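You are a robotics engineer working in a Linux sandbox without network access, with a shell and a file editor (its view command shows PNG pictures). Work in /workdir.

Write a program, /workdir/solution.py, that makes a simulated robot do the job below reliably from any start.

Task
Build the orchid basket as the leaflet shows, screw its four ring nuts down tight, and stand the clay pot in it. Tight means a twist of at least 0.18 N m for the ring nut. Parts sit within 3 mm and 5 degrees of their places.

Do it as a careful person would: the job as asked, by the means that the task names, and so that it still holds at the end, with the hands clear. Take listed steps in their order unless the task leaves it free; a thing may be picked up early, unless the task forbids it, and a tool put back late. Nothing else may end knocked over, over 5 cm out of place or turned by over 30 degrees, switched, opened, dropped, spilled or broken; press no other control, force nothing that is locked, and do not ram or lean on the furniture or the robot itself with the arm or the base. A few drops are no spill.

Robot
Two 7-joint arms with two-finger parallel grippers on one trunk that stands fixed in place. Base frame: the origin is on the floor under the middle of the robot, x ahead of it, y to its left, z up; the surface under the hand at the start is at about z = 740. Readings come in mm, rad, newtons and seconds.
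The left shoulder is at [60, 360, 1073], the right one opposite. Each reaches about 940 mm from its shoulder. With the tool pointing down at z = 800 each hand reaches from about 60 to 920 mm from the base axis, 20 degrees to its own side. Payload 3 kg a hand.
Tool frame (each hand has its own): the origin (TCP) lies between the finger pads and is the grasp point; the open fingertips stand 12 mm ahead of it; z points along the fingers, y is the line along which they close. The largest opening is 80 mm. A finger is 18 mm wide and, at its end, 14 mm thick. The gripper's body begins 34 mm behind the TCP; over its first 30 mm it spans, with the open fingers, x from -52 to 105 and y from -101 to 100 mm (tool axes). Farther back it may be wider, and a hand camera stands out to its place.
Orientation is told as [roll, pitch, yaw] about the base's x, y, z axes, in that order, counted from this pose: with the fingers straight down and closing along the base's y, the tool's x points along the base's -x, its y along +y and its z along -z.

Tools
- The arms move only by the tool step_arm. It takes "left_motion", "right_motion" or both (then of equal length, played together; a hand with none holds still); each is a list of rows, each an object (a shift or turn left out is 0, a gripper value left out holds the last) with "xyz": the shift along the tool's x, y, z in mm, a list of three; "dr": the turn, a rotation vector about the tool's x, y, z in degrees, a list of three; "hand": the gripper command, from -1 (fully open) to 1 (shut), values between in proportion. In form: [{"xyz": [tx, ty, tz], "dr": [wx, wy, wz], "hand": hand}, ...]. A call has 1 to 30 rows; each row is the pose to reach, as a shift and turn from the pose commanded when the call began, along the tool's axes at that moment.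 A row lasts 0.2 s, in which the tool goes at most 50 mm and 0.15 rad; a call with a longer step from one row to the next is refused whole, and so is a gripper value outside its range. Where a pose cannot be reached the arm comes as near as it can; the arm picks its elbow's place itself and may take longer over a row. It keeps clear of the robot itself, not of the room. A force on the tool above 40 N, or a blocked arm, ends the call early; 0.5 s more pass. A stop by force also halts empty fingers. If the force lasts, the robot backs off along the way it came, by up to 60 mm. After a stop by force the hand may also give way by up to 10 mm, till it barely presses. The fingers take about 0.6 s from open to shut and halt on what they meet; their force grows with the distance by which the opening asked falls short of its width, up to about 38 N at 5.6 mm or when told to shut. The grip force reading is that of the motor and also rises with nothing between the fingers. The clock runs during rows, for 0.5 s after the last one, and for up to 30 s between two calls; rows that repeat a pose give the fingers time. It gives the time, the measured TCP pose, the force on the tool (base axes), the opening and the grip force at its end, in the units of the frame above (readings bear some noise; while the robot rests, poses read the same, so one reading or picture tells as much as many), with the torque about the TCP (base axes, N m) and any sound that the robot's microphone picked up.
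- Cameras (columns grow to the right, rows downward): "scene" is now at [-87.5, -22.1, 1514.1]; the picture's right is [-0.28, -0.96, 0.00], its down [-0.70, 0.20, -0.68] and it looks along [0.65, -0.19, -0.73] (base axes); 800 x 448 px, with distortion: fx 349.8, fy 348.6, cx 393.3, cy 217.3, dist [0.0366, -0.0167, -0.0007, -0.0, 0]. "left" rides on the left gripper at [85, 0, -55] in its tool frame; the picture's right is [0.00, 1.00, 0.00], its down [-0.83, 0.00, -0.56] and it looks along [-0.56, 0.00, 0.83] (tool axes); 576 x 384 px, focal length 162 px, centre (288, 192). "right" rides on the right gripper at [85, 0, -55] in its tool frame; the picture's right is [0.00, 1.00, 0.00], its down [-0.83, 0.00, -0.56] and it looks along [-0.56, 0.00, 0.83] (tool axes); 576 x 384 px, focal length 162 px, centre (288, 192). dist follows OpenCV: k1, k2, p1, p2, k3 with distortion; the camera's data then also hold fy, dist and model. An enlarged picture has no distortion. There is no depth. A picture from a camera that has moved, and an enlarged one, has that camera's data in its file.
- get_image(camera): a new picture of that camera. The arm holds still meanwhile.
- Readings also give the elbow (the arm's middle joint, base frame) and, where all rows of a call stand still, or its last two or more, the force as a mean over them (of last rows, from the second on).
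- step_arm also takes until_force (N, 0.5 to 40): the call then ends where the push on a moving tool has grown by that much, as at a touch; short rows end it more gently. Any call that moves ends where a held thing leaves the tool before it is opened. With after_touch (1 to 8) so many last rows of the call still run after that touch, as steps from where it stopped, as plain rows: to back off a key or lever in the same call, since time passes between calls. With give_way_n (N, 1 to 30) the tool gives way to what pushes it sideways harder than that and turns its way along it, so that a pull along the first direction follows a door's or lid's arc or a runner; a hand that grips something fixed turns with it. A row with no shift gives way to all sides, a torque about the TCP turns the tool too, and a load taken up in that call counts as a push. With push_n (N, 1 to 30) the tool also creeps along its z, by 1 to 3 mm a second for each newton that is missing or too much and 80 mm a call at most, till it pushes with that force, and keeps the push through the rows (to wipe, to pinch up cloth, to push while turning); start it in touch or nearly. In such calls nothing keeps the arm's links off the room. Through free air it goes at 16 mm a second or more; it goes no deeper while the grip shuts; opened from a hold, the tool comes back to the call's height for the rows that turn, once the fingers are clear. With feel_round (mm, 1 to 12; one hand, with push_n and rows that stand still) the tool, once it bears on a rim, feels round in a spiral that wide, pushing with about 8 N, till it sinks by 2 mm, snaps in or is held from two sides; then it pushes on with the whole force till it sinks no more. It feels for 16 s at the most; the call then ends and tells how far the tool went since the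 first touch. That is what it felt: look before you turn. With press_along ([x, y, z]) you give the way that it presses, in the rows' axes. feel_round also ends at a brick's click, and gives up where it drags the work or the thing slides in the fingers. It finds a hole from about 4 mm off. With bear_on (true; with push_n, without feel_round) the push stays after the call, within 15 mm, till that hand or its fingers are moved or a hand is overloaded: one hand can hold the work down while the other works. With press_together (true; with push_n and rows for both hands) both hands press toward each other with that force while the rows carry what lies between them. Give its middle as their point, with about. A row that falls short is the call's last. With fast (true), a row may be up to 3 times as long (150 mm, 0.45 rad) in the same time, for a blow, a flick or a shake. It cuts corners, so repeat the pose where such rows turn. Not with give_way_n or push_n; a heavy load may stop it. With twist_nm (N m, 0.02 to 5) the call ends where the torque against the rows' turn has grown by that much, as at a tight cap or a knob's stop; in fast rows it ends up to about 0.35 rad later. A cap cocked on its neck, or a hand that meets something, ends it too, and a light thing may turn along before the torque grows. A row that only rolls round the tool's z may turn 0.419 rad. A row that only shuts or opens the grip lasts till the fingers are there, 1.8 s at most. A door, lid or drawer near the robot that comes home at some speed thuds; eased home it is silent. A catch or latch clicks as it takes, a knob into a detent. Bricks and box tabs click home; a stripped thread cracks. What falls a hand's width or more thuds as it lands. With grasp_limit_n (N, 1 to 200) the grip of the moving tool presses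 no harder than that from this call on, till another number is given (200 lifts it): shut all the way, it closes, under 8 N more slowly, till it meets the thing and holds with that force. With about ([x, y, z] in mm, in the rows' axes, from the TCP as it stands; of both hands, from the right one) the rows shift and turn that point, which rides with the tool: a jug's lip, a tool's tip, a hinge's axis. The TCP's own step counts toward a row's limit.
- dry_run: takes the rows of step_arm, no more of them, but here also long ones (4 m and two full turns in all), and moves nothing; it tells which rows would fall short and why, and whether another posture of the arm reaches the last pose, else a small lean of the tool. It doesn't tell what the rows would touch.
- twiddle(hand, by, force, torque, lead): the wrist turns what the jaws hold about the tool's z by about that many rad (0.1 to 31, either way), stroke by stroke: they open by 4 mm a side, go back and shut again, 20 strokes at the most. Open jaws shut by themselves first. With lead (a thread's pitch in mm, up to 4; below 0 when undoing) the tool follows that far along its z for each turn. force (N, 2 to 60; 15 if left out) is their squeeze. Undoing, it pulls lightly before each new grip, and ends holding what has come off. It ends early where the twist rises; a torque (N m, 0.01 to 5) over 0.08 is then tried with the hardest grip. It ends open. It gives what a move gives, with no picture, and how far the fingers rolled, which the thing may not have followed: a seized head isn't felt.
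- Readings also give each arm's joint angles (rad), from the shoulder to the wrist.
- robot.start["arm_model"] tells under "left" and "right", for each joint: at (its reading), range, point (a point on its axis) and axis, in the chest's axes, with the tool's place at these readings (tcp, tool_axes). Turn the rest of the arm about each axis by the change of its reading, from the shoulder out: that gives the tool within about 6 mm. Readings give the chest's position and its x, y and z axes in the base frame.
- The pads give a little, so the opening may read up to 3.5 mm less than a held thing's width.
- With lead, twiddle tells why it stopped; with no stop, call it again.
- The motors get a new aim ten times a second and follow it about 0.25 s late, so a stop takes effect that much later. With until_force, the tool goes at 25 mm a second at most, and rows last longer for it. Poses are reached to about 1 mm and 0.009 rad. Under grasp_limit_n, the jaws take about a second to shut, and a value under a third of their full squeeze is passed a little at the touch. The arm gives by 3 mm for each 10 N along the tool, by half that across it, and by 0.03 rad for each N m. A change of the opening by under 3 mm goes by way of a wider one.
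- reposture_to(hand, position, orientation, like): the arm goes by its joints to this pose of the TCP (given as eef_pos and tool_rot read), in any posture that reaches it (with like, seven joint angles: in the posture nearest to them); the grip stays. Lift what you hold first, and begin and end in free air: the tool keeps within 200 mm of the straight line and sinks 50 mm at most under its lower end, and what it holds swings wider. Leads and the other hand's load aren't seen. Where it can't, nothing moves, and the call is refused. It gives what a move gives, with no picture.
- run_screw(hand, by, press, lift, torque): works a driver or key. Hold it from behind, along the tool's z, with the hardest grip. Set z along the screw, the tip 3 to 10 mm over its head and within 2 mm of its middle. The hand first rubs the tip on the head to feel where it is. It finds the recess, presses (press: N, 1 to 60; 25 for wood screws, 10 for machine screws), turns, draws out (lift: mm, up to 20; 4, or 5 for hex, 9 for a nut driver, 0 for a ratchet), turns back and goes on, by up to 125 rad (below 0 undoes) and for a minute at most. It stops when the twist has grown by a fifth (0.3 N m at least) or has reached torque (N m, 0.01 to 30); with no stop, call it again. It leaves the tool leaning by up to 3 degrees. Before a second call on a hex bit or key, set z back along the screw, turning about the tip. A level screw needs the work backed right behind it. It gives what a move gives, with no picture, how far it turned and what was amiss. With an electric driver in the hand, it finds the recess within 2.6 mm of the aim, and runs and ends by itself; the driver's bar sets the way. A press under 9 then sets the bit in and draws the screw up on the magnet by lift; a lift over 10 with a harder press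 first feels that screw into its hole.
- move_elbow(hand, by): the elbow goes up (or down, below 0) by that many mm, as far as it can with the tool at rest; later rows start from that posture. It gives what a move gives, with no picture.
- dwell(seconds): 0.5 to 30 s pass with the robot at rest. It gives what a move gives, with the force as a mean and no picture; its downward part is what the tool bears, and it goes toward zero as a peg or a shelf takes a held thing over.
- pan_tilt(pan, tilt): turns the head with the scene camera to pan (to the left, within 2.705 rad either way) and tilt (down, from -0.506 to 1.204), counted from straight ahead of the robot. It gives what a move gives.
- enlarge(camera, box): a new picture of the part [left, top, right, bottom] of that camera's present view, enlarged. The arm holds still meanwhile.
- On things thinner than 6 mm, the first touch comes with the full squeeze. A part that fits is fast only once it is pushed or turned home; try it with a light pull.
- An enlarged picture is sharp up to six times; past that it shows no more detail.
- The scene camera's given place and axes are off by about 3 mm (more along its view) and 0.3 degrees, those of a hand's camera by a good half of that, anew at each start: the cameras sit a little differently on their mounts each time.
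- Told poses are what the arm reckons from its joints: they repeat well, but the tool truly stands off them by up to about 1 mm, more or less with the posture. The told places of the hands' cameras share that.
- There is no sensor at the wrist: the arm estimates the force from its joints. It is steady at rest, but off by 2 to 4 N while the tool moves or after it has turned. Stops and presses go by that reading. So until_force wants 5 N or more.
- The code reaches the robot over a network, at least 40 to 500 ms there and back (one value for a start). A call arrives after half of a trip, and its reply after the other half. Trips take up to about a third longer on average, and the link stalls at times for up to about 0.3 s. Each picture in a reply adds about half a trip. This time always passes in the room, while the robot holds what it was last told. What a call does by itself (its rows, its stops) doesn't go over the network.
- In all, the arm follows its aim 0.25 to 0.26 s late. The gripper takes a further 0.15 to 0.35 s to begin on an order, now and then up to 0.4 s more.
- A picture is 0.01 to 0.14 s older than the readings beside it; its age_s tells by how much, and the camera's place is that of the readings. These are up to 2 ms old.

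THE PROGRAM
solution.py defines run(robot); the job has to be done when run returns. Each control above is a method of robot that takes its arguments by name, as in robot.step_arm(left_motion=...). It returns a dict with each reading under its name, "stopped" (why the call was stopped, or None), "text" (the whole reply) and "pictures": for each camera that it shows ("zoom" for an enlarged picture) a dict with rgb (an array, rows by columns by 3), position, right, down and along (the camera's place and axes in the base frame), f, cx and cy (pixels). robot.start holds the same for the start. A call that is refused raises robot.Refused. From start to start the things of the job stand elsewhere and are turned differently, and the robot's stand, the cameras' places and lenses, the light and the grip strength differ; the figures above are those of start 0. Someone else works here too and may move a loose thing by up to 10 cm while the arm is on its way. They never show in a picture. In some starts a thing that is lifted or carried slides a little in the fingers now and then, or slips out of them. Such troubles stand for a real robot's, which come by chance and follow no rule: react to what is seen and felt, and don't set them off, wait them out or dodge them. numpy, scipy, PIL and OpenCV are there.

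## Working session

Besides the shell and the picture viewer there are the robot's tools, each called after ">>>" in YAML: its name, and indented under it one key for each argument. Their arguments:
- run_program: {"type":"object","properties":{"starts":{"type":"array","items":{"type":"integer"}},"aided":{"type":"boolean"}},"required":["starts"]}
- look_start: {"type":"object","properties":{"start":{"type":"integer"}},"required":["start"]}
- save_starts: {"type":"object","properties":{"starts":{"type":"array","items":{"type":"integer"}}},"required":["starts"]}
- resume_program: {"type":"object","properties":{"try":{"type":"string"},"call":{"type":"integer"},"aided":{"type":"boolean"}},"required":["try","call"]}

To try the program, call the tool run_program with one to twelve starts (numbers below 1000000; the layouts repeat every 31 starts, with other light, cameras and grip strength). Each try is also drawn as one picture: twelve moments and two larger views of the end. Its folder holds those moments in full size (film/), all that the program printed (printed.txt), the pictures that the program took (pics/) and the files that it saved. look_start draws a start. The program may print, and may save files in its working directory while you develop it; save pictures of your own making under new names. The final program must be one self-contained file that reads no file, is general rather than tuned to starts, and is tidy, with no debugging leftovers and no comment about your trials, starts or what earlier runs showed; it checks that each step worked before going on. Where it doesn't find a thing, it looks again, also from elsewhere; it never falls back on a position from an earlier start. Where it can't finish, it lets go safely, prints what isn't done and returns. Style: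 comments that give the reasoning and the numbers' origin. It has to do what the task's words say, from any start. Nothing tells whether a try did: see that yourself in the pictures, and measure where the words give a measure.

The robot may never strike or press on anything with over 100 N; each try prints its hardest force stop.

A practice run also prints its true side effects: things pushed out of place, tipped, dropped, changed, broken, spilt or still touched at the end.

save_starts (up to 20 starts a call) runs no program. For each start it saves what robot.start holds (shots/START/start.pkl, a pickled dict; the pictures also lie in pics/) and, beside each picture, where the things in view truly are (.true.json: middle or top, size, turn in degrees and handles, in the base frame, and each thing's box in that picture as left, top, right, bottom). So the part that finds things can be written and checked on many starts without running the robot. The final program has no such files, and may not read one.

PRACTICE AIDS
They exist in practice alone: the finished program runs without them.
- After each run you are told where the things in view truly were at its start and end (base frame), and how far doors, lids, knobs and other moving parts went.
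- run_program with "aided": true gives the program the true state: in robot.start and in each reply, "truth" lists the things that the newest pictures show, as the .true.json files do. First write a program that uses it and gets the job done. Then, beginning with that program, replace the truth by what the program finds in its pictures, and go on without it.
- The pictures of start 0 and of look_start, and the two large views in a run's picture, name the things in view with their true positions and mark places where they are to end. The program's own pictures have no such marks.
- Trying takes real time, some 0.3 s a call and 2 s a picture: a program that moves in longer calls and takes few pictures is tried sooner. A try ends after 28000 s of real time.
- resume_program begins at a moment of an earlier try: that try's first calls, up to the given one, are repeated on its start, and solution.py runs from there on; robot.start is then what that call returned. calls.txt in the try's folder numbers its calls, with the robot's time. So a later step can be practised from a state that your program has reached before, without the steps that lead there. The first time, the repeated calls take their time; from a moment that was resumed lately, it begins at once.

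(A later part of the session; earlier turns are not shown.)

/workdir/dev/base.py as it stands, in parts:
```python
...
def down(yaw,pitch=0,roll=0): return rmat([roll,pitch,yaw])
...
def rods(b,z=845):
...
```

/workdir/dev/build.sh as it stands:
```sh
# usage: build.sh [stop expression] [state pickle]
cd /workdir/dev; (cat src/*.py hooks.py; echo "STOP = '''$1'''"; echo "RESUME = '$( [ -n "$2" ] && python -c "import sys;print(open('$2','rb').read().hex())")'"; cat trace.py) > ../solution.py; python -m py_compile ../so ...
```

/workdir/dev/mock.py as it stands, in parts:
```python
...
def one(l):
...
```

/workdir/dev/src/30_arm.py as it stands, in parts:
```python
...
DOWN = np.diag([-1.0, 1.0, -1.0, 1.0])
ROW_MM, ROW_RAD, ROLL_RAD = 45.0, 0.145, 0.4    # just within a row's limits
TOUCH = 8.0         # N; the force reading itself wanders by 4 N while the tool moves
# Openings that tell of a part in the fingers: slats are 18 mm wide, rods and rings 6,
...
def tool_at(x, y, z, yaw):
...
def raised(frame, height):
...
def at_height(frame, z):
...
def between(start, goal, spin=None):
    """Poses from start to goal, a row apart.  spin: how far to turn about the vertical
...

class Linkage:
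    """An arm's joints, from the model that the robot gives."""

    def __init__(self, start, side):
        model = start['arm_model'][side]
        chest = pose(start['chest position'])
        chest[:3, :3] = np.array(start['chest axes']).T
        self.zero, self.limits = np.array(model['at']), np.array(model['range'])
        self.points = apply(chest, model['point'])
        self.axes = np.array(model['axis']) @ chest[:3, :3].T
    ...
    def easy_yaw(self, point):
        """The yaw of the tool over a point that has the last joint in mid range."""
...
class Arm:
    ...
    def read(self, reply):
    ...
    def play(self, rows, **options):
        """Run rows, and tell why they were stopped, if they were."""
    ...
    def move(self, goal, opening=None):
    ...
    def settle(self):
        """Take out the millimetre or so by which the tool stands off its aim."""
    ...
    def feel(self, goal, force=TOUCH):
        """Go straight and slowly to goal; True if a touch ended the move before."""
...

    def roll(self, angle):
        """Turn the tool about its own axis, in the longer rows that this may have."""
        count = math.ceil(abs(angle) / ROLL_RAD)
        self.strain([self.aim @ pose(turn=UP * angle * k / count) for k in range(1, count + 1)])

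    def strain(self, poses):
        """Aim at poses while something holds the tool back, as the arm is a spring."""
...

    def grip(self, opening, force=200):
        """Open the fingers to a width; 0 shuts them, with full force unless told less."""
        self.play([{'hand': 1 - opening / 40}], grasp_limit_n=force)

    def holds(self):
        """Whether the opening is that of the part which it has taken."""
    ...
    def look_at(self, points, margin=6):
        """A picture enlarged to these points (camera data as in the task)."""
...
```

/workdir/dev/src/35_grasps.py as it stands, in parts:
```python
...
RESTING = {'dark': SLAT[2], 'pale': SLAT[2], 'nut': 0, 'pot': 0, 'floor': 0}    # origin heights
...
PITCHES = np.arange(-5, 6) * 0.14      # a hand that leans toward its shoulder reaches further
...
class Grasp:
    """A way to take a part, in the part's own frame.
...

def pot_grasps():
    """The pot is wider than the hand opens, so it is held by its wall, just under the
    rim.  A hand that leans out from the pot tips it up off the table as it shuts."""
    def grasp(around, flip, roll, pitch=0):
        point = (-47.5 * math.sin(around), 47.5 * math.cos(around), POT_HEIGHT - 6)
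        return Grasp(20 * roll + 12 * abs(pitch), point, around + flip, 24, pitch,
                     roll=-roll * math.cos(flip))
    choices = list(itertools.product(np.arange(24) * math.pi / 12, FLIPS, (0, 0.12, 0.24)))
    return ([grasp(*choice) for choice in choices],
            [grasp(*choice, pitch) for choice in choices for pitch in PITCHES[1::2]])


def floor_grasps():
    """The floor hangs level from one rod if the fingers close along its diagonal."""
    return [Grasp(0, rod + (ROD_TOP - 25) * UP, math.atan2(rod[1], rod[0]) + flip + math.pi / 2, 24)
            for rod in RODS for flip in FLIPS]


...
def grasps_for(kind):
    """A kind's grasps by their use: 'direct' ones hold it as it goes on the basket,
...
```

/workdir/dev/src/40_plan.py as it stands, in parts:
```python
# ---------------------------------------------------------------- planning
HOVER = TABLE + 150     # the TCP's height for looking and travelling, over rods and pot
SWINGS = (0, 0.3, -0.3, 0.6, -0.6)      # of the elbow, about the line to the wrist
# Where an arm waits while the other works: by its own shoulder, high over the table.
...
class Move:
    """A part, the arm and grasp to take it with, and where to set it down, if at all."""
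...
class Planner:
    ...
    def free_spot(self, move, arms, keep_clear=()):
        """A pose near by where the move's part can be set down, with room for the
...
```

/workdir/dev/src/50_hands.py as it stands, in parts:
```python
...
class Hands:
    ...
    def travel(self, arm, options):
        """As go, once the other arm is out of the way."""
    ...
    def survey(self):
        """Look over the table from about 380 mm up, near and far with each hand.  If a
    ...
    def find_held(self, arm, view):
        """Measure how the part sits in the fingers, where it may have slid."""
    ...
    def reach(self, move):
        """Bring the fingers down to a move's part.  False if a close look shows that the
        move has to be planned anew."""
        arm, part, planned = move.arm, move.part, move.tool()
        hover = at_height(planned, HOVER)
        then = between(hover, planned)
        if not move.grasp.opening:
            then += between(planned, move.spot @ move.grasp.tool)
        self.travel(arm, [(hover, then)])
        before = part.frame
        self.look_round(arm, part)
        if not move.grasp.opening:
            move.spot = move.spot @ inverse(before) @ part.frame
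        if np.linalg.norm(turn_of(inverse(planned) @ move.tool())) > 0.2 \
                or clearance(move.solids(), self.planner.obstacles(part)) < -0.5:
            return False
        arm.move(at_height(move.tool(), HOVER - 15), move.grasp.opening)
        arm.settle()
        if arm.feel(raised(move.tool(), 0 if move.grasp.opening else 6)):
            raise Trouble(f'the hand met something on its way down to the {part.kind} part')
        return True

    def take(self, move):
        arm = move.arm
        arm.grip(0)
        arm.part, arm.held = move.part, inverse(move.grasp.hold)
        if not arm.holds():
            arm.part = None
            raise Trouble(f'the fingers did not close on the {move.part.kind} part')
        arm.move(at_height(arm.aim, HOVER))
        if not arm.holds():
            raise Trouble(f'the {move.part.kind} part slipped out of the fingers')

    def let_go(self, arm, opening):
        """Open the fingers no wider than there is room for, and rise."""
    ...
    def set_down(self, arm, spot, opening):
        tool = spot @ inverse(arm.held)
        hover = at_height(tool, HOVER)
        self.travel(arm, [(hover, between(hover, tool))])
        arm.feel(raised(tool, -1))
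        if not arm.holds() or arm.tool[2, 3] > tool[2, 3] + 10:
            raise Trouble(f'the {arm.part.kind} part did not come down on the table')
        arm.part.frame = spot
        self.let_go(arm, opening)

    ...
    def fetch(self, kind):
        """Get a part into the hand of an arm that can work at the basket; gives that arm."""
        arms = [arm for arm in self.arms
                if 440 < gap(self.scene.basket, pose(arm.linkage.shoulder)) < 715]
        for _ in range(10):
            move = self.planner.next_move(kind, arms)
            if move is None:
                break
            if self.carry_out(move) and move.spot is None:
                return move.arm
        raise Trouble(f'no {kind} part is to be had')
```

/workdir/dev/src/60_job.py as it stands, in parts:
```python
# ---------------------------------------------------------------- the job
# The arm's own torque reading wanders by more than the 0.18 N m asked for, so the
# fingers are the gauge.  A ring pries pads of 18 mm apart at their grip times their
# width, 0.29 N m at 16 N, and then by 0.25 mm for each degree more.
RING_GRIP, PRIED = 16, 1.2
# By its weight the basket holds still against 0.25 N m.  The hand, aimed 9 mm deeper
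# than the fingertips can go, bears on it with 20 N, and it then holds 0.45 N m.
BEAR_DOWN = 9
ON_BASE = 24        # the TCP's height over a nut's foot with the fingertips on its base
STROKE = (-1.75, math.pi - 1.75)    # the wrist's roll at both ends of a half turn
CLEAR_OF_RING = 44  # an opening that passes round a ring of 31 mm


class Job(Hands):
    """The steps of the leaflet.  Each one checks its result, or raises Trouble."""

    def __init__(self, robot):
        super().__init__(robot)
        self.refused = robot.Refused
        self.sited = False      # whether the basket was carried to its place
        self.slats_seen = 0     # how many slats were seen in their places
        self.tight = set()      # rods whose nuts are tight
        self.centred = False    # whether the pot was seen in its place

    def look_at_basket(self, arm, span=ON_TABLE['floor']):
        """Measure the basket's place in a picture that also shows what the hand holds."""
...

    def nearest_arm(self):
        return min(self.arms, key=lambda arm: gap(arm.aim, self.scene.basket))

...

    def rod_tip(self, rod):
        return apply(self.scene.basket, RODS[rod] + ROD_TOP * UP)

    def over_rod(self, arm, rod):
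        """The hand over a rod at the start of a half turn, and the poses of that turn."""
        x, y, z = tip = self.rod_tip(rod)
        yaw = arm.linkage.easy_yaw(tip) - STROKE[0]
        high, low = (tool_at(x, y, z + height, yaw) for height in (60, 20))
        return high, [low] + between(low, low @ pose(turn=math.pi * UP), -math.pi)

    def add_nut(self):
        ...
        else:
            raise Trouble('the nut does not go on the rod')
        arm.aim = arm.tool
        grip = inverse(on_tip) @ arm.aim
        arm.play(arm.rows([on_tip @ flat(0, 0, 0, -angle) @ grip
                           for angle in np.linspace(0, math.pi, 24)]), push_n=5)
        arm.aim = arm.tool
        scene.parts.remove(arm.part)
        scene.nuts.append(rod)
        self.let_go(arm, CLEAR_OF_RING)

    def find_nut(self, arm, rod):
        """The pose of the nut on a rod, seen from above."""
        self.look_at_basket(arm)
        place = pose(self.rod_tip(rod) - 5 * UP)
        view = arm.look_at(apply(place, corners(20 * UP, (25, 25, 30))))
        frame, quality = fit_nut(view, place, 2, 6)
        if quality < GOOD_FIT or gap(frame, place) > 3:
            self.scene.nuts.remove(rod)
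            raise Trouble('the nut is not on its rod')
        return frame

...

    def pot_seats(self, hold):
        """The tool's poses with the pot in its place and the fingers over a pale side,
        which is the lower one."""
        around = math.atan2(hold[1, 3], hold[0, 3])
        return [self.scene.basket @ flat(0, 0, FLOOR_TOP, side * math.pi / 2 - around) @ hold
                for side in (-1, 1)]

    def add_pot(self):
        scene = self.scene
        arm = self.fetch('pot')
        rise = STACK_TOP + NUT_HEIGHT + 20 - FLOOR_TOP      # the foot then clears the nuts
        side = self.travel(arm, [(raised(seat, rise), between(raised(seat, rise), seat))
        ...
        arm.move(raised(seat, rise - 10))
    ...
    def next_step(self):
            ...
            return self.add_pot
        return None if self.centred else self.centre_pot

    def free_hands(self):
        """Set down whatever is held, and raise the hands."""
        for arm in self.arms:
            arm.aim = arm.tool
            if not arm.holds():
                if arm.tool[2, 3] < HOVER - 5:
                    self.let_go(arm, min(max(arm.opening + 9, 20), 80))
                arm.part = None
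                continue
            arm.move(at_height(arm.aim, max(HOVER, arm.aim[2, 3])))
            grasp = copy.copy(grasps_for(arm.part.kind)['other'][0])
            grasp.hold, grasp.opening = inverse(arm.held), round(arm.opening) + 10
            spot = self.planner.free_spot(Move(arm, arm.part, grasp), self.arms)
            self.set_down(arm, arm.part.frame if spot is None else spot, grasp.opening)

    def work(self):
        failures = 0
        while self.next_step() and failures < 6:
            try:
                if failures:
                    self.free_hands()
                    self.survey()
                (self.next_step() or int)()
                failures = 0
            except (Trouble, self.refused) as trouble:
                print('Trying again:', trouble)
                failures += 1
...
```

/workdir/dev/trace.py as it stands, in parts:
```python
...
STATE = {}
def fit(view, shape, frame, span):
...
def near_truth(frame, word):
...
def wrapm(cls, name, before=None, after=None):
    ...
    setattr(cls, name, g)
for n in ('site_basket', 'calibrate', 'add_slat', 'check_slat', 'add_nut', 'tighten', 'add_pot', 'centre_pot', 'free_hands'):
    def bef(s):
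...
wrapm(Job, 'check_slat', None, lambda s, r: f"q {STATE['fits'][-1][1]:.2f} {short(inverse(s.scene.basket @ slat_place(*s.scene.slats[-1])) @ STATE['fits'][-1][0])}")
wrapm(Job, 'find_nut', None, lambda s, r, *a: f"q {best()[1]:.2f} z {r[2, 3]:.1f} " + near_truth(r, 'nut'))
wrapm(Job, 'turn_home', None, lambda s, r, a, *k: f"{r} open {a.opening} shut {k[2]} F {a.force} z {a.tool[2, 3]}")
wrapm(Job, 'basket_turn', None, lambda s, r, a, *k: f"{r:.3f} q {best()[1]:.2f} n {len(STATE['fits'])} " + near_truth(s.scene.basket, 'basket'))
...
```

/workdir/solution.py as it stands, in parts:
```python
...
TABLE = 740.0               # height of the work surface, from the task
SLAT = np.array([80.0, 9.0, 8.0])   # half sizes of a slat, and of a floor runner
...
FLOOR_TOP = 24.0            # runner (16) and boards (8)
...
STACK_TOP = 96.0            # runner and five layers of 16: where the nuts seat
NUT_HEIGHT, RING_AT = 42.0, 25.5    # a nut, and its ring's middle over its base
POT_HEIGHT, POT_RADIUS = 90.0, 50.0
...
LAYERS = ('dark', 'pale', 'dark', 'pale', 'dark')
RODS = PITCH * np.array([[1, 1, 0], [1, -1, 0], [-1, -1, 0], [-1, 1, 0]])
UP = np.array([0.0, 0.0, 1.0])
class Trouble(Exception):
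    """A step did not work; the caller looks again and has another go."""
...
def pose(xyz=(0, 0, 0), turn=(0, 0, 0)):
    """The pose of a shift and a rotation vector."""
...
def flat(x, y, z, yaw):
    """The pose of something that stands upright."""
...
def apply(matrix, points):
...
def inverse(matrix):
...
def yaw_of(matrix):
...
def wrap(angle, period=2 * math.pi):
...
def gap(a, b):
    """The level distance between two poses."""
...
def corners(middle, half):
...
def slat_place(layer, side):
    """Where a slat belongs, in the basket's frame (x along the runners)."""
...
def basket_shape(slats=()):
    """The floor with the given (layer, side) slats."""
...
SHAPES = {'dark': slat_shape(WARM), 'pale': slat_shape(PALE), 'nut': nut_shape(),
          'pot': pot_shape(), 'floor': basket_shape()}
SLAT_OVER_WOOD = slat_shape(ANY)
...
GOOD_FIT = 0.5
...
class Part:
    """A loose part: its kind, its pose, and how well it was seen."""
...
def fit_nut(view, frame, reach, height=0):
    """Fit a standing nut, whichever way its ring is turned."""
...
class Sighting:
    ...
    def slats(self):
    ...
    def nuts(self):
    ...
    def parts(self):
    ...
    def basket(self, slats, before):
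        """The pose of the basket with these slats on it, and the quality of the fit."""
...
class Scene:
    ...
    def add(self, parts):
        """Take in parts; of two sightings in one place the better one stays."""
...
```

```bash
cd /workdir/dev; cp -r src src_bak2; python - <<'EOF'
import re
p='src/60_job.py'; s=open(p).read()
head_end=s.index('class Job(Hands):')
s='''# ---------------------------------------------------------------- the job
# The arm's own torque reading wanders by more than the 0.18 N m asked for, so the
# fingers are the gauge.  A ring pries pads of 18 mm apart at their grip times their
# width, 0.29 N m at 16 N, and then by 0.3 mm for each degree more.
RING_GRIP, PRIED = 16, 1.2
# By its weight the basket holds still against 0.25 N m or so.  With the hand bearing
# on the nut it holds 0.35 N m and more, so a nut that takes it along is tight too.
BEAR_DOWN = 19      # N
DRAGGED = 0.09      # a hand 2 mm off the rod only wags the basket by 0.04
# A started nut stands 5.5 mm over its seat and goes down by 1 mm a turn.
FREE_RUN = 9.2 * math.pi
AT_RING = TABLE + STACK_TOP + 31    # the fingertips then clear its base at either end
STROKE = -1.75      # the wrist's roll at the start of a half turn
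CLEAR_OF_RING = 44  # an opening that passes round a ring of 31 mm


'''+s[head_end:]
s=s.replace('''        self.tight = set()      # rods whose nuts are tight
        self.centred = False    # whether the pot was seen in its place
''','''        self.turned = {}        # by rod: how far its nut was turned since it was started
        self.down = set()       # rods whose nuts are nearly down
        self.tight = set()      # rods whose nuts are tight
        self.centred = False    # whether the pot was seen in its place
        self.upset = False      # whether a step has failed since the last survey
''')
s=s.replace('''            if not arm.holds():
                raise Trouble('the slat slipped out of the fingers')
            if arm.tool[2, 3] < on_tips[2, 3] - 6:''','''            if arm.tool[2, 3] < on_tips[2, 3] - 6 or not arm.holds():''')
a=s.index('    def nearest_arm(self):'); b=s.index('    def rod_tip(self, rod):')
s=s[:a]+'''    def travel_either(self, options):
        """Travel with the hand that is nearer to the basket, or else with the other one.
        options gives them for an arm.  Gives the arm and the option's number."""
        near, far = sorted(self.arms, key=lambda arm: gap(arm.aim, self.scene.basket))
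        try:
            return near, self.travel(near, options(near))
        except Trouble:
            return far, self.travel(far, options(far))

    def looks_into_basket(self, height):
        """Pictures from over the basket's middle, each from another side."""
        x, y, _ = self.scene.basket[:3, 3]
        for turns in ((0, math.pi), (math.pi, 0.5, -0.5), (0.4, -0.4)):
            arm, _ = self.travel_either(lambda arm: [
                (tool_at(x, y, height, yaw_of(arm.aim @ DOWN) + turn), ()) for turn in turns])
            yield self.look_at_basket(arm)

    def press_slat(self):
        """Press on the last slat's place with the shut fingers, which frees it if it sticks
        on its rods.  Gives how far over that place they came to rest."""
        place = self.scene.basket @ slat_place(*self.scene.slats[-1])
        tools = [place @ flat(0, 0, 0, flip) @ tool_at(-9, 0, SLAT[2] + 12, 0) for flip in FLIPS]
        arm, number = self.travel_either(lambda _: [from_above(tool) for tool in tools])
        arm.grip(0)
        arm.feel(raised(tools[number], -8), 15)
        height = arm.tool[2, 3] - tools[number][2, 3]
        arm.move(at_height(arm.aim, HOVER))
        return height

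    def check_slat(self):
        """See that the last slat lies right down on its rods, or else feel for it."""
        scene = self.scene
        for view in self.looks_into_basket(HOVER + 5):
            place = scene.basket @ slat_place(*scene.slats[-1])
            frame, quality = fit(view, SLAT_OVER_WOOD, place, (0.7, 0.7, 5, 0, 0.04, 0))
            if quality > GOOD_FIT and abs(frame[2, 3] - place[2, 3]) < 3:
                break
        else:
            height = self.press_slat()
            if height < -5:
                scene.slats.pop()
                raise Trouble('the slat is not on its rods')
            if height > 3:
                raise Trouble('the slat sticks on its rods')
        self.slats_seen += 1

'''+s[b:]
s=s.replace("easy_yaw(tip) - STROKE[0]","easy_yaw(tip) - STROKE")
s=s.replace('''        scene.nuts.append(rod)
        self.let_go(arm, CLEAR_OF_RING)
''','''        scene.nuts.append(rod)
        self.turned[rod] = 0.0
        self.let_go(arm, CLEAR_OF_RING)
''')
a=s.index('    def find_nut(self, arm, rod):'); b=s.index('    def pot_seats(self, hold):')
s=s[:a]+'''    def find_nut(self, rod):
        """Look at the nut on a rod from above; gives the arm that did, and the nut's pose."""
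        for _ in range(2):
            arm, _ = self.travel_either(lambda arm: [self.over_rod(arm, rod)])
            for turn in (0, 1.0):
                arm.roll(turn)
                self.look_at_basket(arm)
                place = pose(self.rod_tip(rod) - 5 * UP)
                view = arm.look_at(apply(place, corners(20 * UP, (25, 25, 30))))
                frame, quality = fit_nut(view, place, 2, 6)
                if quality > GOOD_FIT and gap(frame, place) < 3:
                    return arm, frame
        self.scene.nuts.remove(rod)
        self.down.discard(rod)
        raise Trouble('the nut is not on its rod')

    def reach_ring(self, rod):
        """Bring the open fingers down round the ring of a nut.  Gives the arm and the
        angle of its first stroke, which is less by as much as the ring is turned already."""
        arm, nut = self.find_nut(rod)
        high, _ = self.over_rod(arm, rod)
        ahead = (yaw_of(high @ DOWN) - yaw_of(nut) + 0.3) % math.pi - 0.3
        arm.move(high @ pose(turn=ahead * UP), CLEAR_OF_RING)
        arm.settle()
        if arm.feel(at_height(arm.aim, AT_RING)):
            raise Trouble('the hand met something on its way down to the nut')
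        return arm, math.pi - ahead

    def basket_turn(self, arm, rod):
        """Measure how far the basket has turned along with the nut on a rod."""
        scene = self.scene
        view = arm.look_at(apply(scene.basket, corners(STACK_TOP * UP, (85, 85, 20))))
        before, shape, axis = scene.basket, basket_shape(scene.slats), pose(RODS[rod])
        best = (before, 0)
        for turn in np.arange(22) * -0.15:
            guess = before @ axis @ flat(0, 0, 0, turn) @ inverse(axis)
            best = max(best, fit(view, shape, guess, (9, 9, 0, 0, 0, 0.09)), key=lambda r: r[1])
            if best[1] > GOOD_FIT + 0.1 or best[1] > GOOD_FIT and turn < -0.5:
                break
        if best[1] < GOOD_FIT:
            raise Trouble('the basket is not where it was')
        scene.basket = best[0]
        return wrap(yaw_of(before) - yaw_of(scene.basket) - 2) + 2

    def run_down(self):
        """Run a nut down in half turns, as far as it is sure to go freely."""
        rod = next(rod for rod in self.scene.nuts if rod not in self.down)
        arm, angle = self.reach_ring(rod)
        back = 0
        while self.turned[rod] + angle < FREE_RUN:
            self.turned[rod] += angle
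            arm.ratchet(CLEAR_OF_RING, back, angle)
            if not 3 < arm.opening < 10:
                raise Trouble('the fingers did not close on the ring')
            if self.basket_turn(arm, rod) > DRAGGED:
                break
            back = angle = math.pi
        self.down.add(rod)
        self.let_go(arm, CLEAR_OF_RING)

    def turn_home(self, arm, rod, angle):
        """One stroke in small steps, bearing down on the nut.  True once the nut pries
        the fingers apart or takes the basket along."""
        arm.grip(0, RING_GRIP)
        if not 3 < arm.opening < 10:
            raise Trouble('the fingers did not close on the ring')
        pried = min(arm.opening, 6) + PRIED
        count, dragged = math.ceil(angle / 0.2), 0.0
        for steps_left in range(count)[::-1]:
            arm.bear_down(BEAR_DOWN)
            arm.roll(angle / count)
            self.turned[rod] += angle / count
            if arm.opening > pried + 5:     # more than one step can pry them
                raise Trouble('the fingers lost the ring')
            if steps_left % 2 == 0 and arm.opening < pried:
                dragged += self.basket_turn(arm, rod)
            if arm.opening >= pried or dragged > DRAGGED:
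                return True
        return False

    def tighten(self):
        """Screw a nut tight.  Going crosswise, the basket's slips cancel in part."""
        rod = next(rod for rod in (0, 2, 1, 3) if rod not in self.tight)
        arm, angle = self.reach_ring(rod)
        for _ in range(14):
            tight = self.turn_home(arm, rod, angle)
            arm.strain([at_height(arm.aim, arm.tool[2, 3])])
            arm.grip(CLEAR_OF_RING)
            if tight:
                break
            arm.move(at_height(arm.aim, AT_RING))
            arm.roll(-math.pi)
            angle = math.pi
        else:
            raise Trouble('the nut does not come tight')
        arm.move(at_height(arm.aim, HOVER + 15), 80)
        self.basket_turn(arm, rod)
        if self.turned[rod] < FREE_RUN - math.pi:
            raise Trouble('the nut binds above its seat')
        self.tight.add(rod)

'''+s[b:]
a=s.index('    def add_pot(self):')
s=s[:a]+'''    def seat_pot(self, arm):
        scene = self.scene
        rise = STACK_TOP + NUT_HEIGHT + 20 - FLOOR_TOP      # the foot then clears the nuts
        side = self.travel(arm, [from_above(seat, seat[2, 3] + rise)
                                 for seat in self.pot_seats(inverse(arm.held))])
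        self.find_held(arm, self.look_at_basket(arm))
        seat = self.pot_seats(inverse(arm.held))[side]
        arm.move(raised(seat, rise - 10))
        arm.settle()
        arm.feel(raised(seat, -3))
        if arm.holds() and arm.tool[2, 3] > seat[2, 3] + 5:
            raise Trouble('the pot did not come down on the floor')
        scene.parts.remove(arm.part)
        scene.potted = True
        self.let_go(arm, 24)

    def add_pot(self):
        self.seat_pot(self.fetch('pot'))

    def centre_pot(self):
        """See that the pot stands in the middle, to 2 mm as the fit is good to 1 mm.  If it
        does not, take it up and set it down anew."""
        scene = self.scene
        for view in self.looks_into_basket(HOVER + 70):
            view.screens.pop()
            place = raised(scene.basket, FLOOR_TOP)
            frame, quality = fit(view, SHAPES['pot'], place, (12, 12, 0, 0, 0, 0))
            if quality > GOOD_FIT:
                break
        else:
            scene.potted = False
            raise Trouble('the pot is not in the basket')
        self.centred = gap(frame, place) < 2
        if self.centred:
            return
        choices = [(grasp, pose((frame - place)[:3, 3]) @ seat)
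                   for grasp in (pot_grasp(0, flip) for flip in FLIPS) for seat in self.pot_seats(grasp.hold)]
        arm, number = self.travel_either(lambda _: [from_above(tool, HOVER + 20) for _, tool in choices])
        grasp, tool = choices[number]
        arm.move(raised(tool, 30), grasp.opening)
        arm.settle()
        if arm.feel(tool):
            raise Trouble('the hand met something on its way down to the pot')
        self.take(Move(arm, Part('pot', tool @ inverse(grasp.hold)), grasp))
        scene.potted = False
        scene.parts.append(arm.part)
        self.seat_pot(arm)
        raise Trouble('the pot had to be set down anew')

    def recover(self):
        """After a failed step nothing is taken for granted."""
        self.free_hands()
        before = self.scene.basket
        self.survey()
        if self.sited and not self.scene.slats and gap(before, self.scene.basket) > 30:
            self.sited = False
        self.upset = False

    def next_step(self):
        scene = self.scene
        if self.upset:
            return self.recover
        if scene.basket is None:
            return self.survey
        if not self.sited:
            return self.site_basket
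        if any(arm.camera_error is None for arm in self.arms):
            return self.calibrate
        if self.slats_seen < len(scene.slats):
            return self.check_slat
        if len(scene.slats) < 2 * len(LAYERS):
            return self.add_slat
        if len(self.down) < len(scene.nuts):
            return self.run_down
        if len(scene.nuts) < len(RODS):
            return self.add_nut
        if len(self.tight) < len(RODS):
            return self.tighten
        if not scene.potted:
            return self.add_pot
        return None if self.centred else self.centre_pot

    def work(self):
        """Go on while there is progress: a failure uses up what four good steps earn."""
        patience = 6
        while patience > 0 and self.next_step():
            try:
                self.next_step()()
                patience = min(patience + 0.25, 6)
            except (Trouble, self.refused) as trouble:
                print('Trying again:', trouble)
                patience -= 1
                self.upset = True
        self.finish()

    def finish(self):
        """Let go, take the hands clear, and tell what is not done."""
        for step in (self.free_hands, self.unload, *(functools.partial(self.park, arm) for arm in self.arms)):
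            try:
                step()
            except (Trouble, self.refused) as trouble:
                print('While clearing away:', trouble)
        missing = {'slats to put on': 2 * len(LAYERS) - self.slats_seen,
                   'nuts to screw tight': len(RODS) - len(self.tight),
                   'pot to stand in the middle': 1 - self.centred}
        undone = [f'{count} {what}' for what, count in missing.items() if count]
        print('Not done: ' + ', '.join(undone) if undone else 'The basket is built.')


def run(robot):
    Job(robot).work()
'''
s=s.replace('''        for _ in range(2):
            arm, _ = self.travel_either(lambda arm: [self.over_rod(arm, rod)])
            for turn in (0, 1.0):
                arm.roll(turn)
                self.look_at_basket(arm)
                place = pose(self.rod_tip(rod) - 5 * UP)
                view = arm.look_at(apply(place, corners(20 * UP, (25, 25, 30))))
                frame, quality = fit_nut(view, place, 2, 6)
                if quality > GOOD_FIT and gap(frame, place) < 3:
                    return arm, frame
''','''        arm, _ = self.travel_either(lambda arm: [self.over_rod(arm, rod)])
        for turn in (0, 0.8, 0.8):
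            if turn:
                arm.roll(turn)
            self.look_at_basket(arm)
            place = pose(self.rod_tip(rod) - 5 * UP)
            view = arm.look_at(apply(place, corners(20 * UP, (25, 25, 30))))
            frame, quality = fit_nut(view, place, 2, 6)
            if quality > GOOD_FIT and gap(frame, place) < 3:
                return arm, frame
''')
# re-seating the pot is no failure: it is simply counted
s=s.replace('''        self.seat_pot(arm)
        raise Trouble('the pot had to be set down anew')
''','''        self.seat_pot(arm)
''')
s=s.replace('''        self.centred = gap(frame, place) < 2
        if self.centred:
            return
''','''        self.centred = gap(frame, place) < 2
        if self.centred:
            return
        self.pot_tries += 1
''')
s=s.replace("        return None if self.centred else self.centre_pot","        return None if self.centred or self.pot_tries > 4 else self.centre_pot")
s=s.replace("        self.upset = False      #","        self.pot_tries = 0      # how often it was set down anew\n        self.upset = False      #")
open(p,'w').write(s)

p='src/30_arm.py'; s=open(p).read()
s=s.replace('''class Linkage:
''','''def from_above(tool, z=HOVER):
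    """The pose at a height over another one, and the way down from there."""
    return at_height(tool, z), between(at_height(tool, z), tool)


def rolls(start, angle):
    """Poses that only turn the tool about its own axis, which may be further apart."""
    count = math.ceil(abs(angle) / ROLL_RAD)
    return [start @ pose(turn=UP * angle * (k + 1) / count) for k in range(count)]


class Linkage:
''')
s=s.replace("TOUCH = 8.0 ","HOVER = TABLE + 150     # the TCP's height for looking and travelling, over rods and pot\nTOUCH = 8.0 ")
a=s.index('    def roll(self, angle):\n        """Turn the tool'); b=s.index('    def grip(self')
s=s[:a]+'''    def strain(self, poses, openings=()):
        """Aim at poses while something may hold the tool back, as the arm is a spring.
        openings: (row, width) for rows in which the fingers move."""
        rows = self.rows(poses)
        for row, opening in openings:
            rows[row]['hand'] = 1 - opening / 40
        stopped = self.play(rows)
        self.aim = self.tool if stopped else poses[-1]
        if stopped:
            raise Trouble(f'the {self.side} arm was stopped ({stopped})')

    def roll(self, angle):
        self.strain(rolls(self.aim, angle))

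    def ratchet(self, opening, back, angle):
        """Open the fingers, roll back, shut them and roll on."""
        way_back = [self.aim] + rolls(self.aim, -back)
        self.strain(way_back + way_back[-1:] + rolls(way_back[-1], angle),
                    [(0, opening), (len(way_back), 0)])

    def bear_down(self, force):
        """Aim deeper till the tool pushes with this force; 3 mm add about 7 N."""
        for _ in range(8):
            if self.force[2] > force:
                return
            self.strain([raised(self.aim, -3)])
        raise Trouble(f'the {self.side} hand has nothing to bear on')

'''+s[b:]
open(p,'w').write(s)

p='src/40_plan.py'; s=open(p).read()
s=s.replace("HOVER = TABLE + 150     # the TCP's height for looking and travelling, over rods and pot\n","")
open(p,'w').write(s)

p='src/35_grasps.py'; s=open(p).read()
a=s.index('def pot_grasps():'); b=s.index('def floor_grasps')
s=s[:a]+'''def pot_grasp(around, flip, roll=0, pitch=0):
    """The pot is wider than the hand opens, so it is held by its wall, just under the
    rim.  A hand that leans out from the pot tips it up off the table as it shuts."""
    point = (-47.5 * math.sin(around), 47.5 * math.cos(around), POT_HEIGHT - 6)
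    return Grasp(20 * roll + 12 * abs(pitch), point, around + flip, 24, pitch,
                 roll=-roll * math.cos(flip))


def pot_grasps():
    choices = list(itertools.product(np.arange(24) * math.pi / 12, FLIPS, (0, 0.12, 0.24)))
    return ([pot_grasp(*choice) for choice in choices],
            [pot_grasp(*choice, pitch) for choice in choices for pitch in PITCHES[1::2]])


'''+s[b:]
open(p,'w').write(s)

p='src/50_hands.py'; s=open(p).read()
s=s.replace('''        hover = at_height(planned, HOVER)
        then = between(hover, planned)
''','''        hover, then = from_above(planned)
''')
s=s.replace('''        hover = at_height(tool, HOVER)
        self.travel(arm, [(hover, between(hover, tool))])
        arm.feel(raised(tool, -1))
        if not arm.holds() or arm.tool[2, 3] > tool[2, 3] + 10:
            raise''','''        self.travel(arm, [from_above(tool)])
        arm.feel(raised(tool, -1))
        if not arm.holds() or arm.tool[2, 3] > tool[2, 3] + 10:
            self.scene.parts.append(Part(arm.part.kind, spot))      # taken, till the next survey
            raise''')
s=s.replace('''                if 440 < gap(self.scene.basket, pose(arm.linkage.shoulder)) < 715]
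''','''                if 440 < gap(self.scene.basket, pose(arm.linkage.shoulder)) < 715] or self.arms
''')
s=s.rstrip('\n')+'''

    def free_hands(self):
        """Set down whatever is held, and raise the hands."""
        for arm in self.arms:
            arm.aim = arm.tool
            if not arm.holds():
                if arm.tool[2, 3] < HOVER - 5:
                    self.let_go(arm, min(max(arm.opening + 9, 20), 80))
                arm.part = None
                continue
            arm.move(at_height(arm.aim, max(HOVER, arm.aim[2, 3])))
            grasp = copy.copy(grasps_for(arm.part.kind)['other'][0])
            grasp.hold, grasp.opening = inverse(arm.held), round(arm.opening) + 10
            spot = self.planner.free_spot(Move(arm, arm.part, grasp), self.arms)
            self.set_down(arm, arm.part.frame if spot is None else spot, grasp.opening)

    def unload(self):
        """The last resort: lower what is still held till it rests, and let it go there."""
        for arm in self.arms:
            if arm.holds():
                arm.feel(raised(arm.aim, TABLE + RESTING[arm.part.kind] - (arm.aim @ arm.held)[2, 3]))
                self.let_go(arm, arm.opening + 10)


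'''
open(p,'w').write(s)

p='trace.py'; s=open(p).read()
p2='hooks.py'; h=open(p2).read()
for name,t in ((p,s),(p2,h)):
    t=t.replace("'add_nut', 'tighten', 'add_pot', 'centre_pot', 'free_hands')","'add_nut', 'run_down', 'tighten', 'add_pot', 'centre_pot', 'recover', 'finish')")
    t=t.replace('''f"q {best()[1]:.2f} z {r[2, 3]:.1f} " + near_truth(r, 'nut'))''','''f"q {best()[1]:.2f} z {r[1][2, 3]:.1f} " + near_truth(r[1], 'nut'))''')
    t=t.replace('''f"{r} open {a.opening} shut {k[2]} F {a.force} z {a.tool[2, 3]}")''','''f"{r} open {a.opening} turned {s.turned[k[0]] / math.pi:.2f} F {a.force} z {a.tool[2, 3]}")
wrapm(Job, 'press_slat', None, lambda s, r: f"{r:.1f}")
wrapm(Job, 'centre_pot', None, lambda s, r: f"{s.centred} " + ' '.join(f"{(inverse(s.scene.basket) @ f)[:3, 3]} q{q:.2f}" for f, q in STATE['fits']))''')
    open(name,'w').write(t)
EOF
grep -c run_down trace.py hooks.py; cd ..; sh dev/build.sh; python -m pyflakes dev/../solution.py 2>&1 | head; sed -n 1,200p dev/mock.py | head -70
```

```text
trace.py:1
hooks.py:0
python3.13: No module named pyflakes
"""Kinematic mock of the whole job: plans and routes only."""
from lib import *
import multiprocessing as mp
class Rb: pass
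def setup(l):
    r=Rb(); r.start=load(f'/workdir/shots/{l%100}/start.pkl')
    sc=Scene(); sc.__dict__.update(load(f'/workdir/v/sc{l}.pkl')); sc.parts=[Part(k,f) for k,f in sc.parts]
    arms=[Arm(r,'left'),Arm(r,'right')]
    return sc,arms,Planner(sc,arms)
PARK=PARKED
def one(l):
    sc,arms,P=setup(l); out=[]; t0=time.time(); stat=dict(rep=0,det=0,rows=0,slow=0)
    def follow(a,poses):
        a.linkage.limits+=(-.1,.1); q=a.linkage.follow(a.joints,poses); a.linkage.limits-=(-.1,.1)
        if q is None: raise Trouble(f'follow {a.joints} {short(poses[0])} {short(poses[-1])}')
        a.joints=q[-1]; a.aim=a.tool=poses[-1]; stat['rows']+=len(poses)
    def travel(a,goal,then=(),tag=''):
        for o in arms:
            if o is not a and not o.is_at(PARK[o.side],5,.05) and goal is not PARK[a.side]: travel(o,PARK[o.side],tag='park')
        t=time.time(); R=P.route(a,goal,then); stat['slow']=max(stat['slow'],time.time()-t)
        if R is None: return False if tag=='try' else (_ for _ in ()).throw(Trouble(f'no route {tag} {a.side} {short(a.aim).round()} -> {short(goal).round()}'))
        
        for q,leg in R:
            if q is not None: a.joints=q; stat['rep']+=1
            follow(a,leg)
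        return True
    def do(m):
        a=m.arm; T=m.tool(); H=at_height(T,HOVER); then=between(H,T)
        if not m.grasp.opening:
            E=m.spot@m.grasp.tool; then+=between(T,E)+between(E,at_height(E,HOVER))
        travel(a,H,then,'pick '+m.part.kind); follow(a,then)
        if not m.grasp.opening: m.part.frame=m.spot; out.append(f'DRAG{m.part.kind[0]}{a.side[0]}{gap(T,E):.0f}/{math.degrees(math.acos(min(1,-T[2,2]))):.0f}'); return
        a.part,a.held=m.part,inverse(m.grasp.hold); a.opening=18; follow(a,between(T,H))
        if m.spot is not None:
            T=m.spot@m.grasp.hold; H=at_height(T,HOVER); travel(a,H,between(H,T),'put'); m.part.frame=m.spot; a.part=None
            out.append(f'shift:{m.part.kind[:2]}{a.side[0]}')
    def fetch(kind):
        for k in range(6):
            t=time.time(); m=P.next_move(kind,arms); stat['slow']=max(stat['slow'],time.time()-t)
            if m is None: raise Trouble(f'no move {kind} {[short(p.frame)[[0,1,5]].round().tolist() for p in sc.loose(kind)]}')
            do(m)
            if m.spot is None: return m
        raise Trouble('loop '+kind)
    try:
        for k in range(10):
            spot,bl=P.basket_spot() if k==0 else (spot,[p for p in bl if p in sc.parts and id(p) not in done])
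            if k==0: P.target=spot; done=set(); out.append(str(short(spot)[:2].round())+str(len(bl)))
            if not bl: break
            m=next(filter(None,(P.shift(p,arms,(),d) for d in (0,2) for p in bl)),None)
            if m is None: raise Trouble(f'blocker stuck {[(p.kind,short(p.frame)[[0,1,5]].round().tolist()) for p in bl]}')
            do(m)
            if m.grasp.opening: done.add(id(m.part))
        fl=Part('floor',sc.basket)
        m=next((m for m in P.moves(fl,'other',arms,P.obstacles(fl)) if P.reaches(m.arm,spot@m.grasp.hold,P.obstacles(fl))),None)
        if m is None: raise Trouble('floor')
        m.spot=spot; do(m); sc.basket=spot; P.target=None
        for layer,kind in enumerate(LAYERS):
            for side in (-1,1):
                m=fetch(kind); a=m.arm
                for flip in sorted(FLIPS,key=lambda f:abs(wrap(yaw_of(sc.basket@slat_place(layer,side)@flat(0,0,0,f)@m.grasp.hold)-yaw_of(a.aim)))):
                    T=sc.basket@slat_place(layer,side)@flat(0,0,0,flip)@m.grasp.hold; H=at_height(T,HOVER); V=H.copy(); V[:2,3]=sc.basket[:2,3]
                    if travel(a,V,between(V,H)+between(H,T),'try'): break
                else: raise Trouble('no route to basket')
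                sc.parts.remove(m.part); a.part=None; sc.slats.append((layer,side))
        for rod in range(4):
            m=fetch('nut'); a=m.arm; x,y,_=apply(sc.basket,RODS[rod]); b=a.linkage.easy_yaw((x,y))+math.pi/2-2.35
            H=tool_at(x,y,905,b+2.35); T=at_height(H,867)
            travel(a,H,between(H,T)+between(T,pose()@tool_at(x,y,867,b+2.35-math.pi),-math.pi),'nut'); sc.parts.remove(m.part); a.part=None; sc.nuts.append(rod)
        m=fetch('pot'); a=m.arm
        c=[sc.basket@flat(0,0,24,0)@flat(0,0,0,k-math.atan2(m.grasp.hold[1,3],m.grasp.hold[0,3])+math.pi/2)@m.grasp.hold for k in FLIPS]
```

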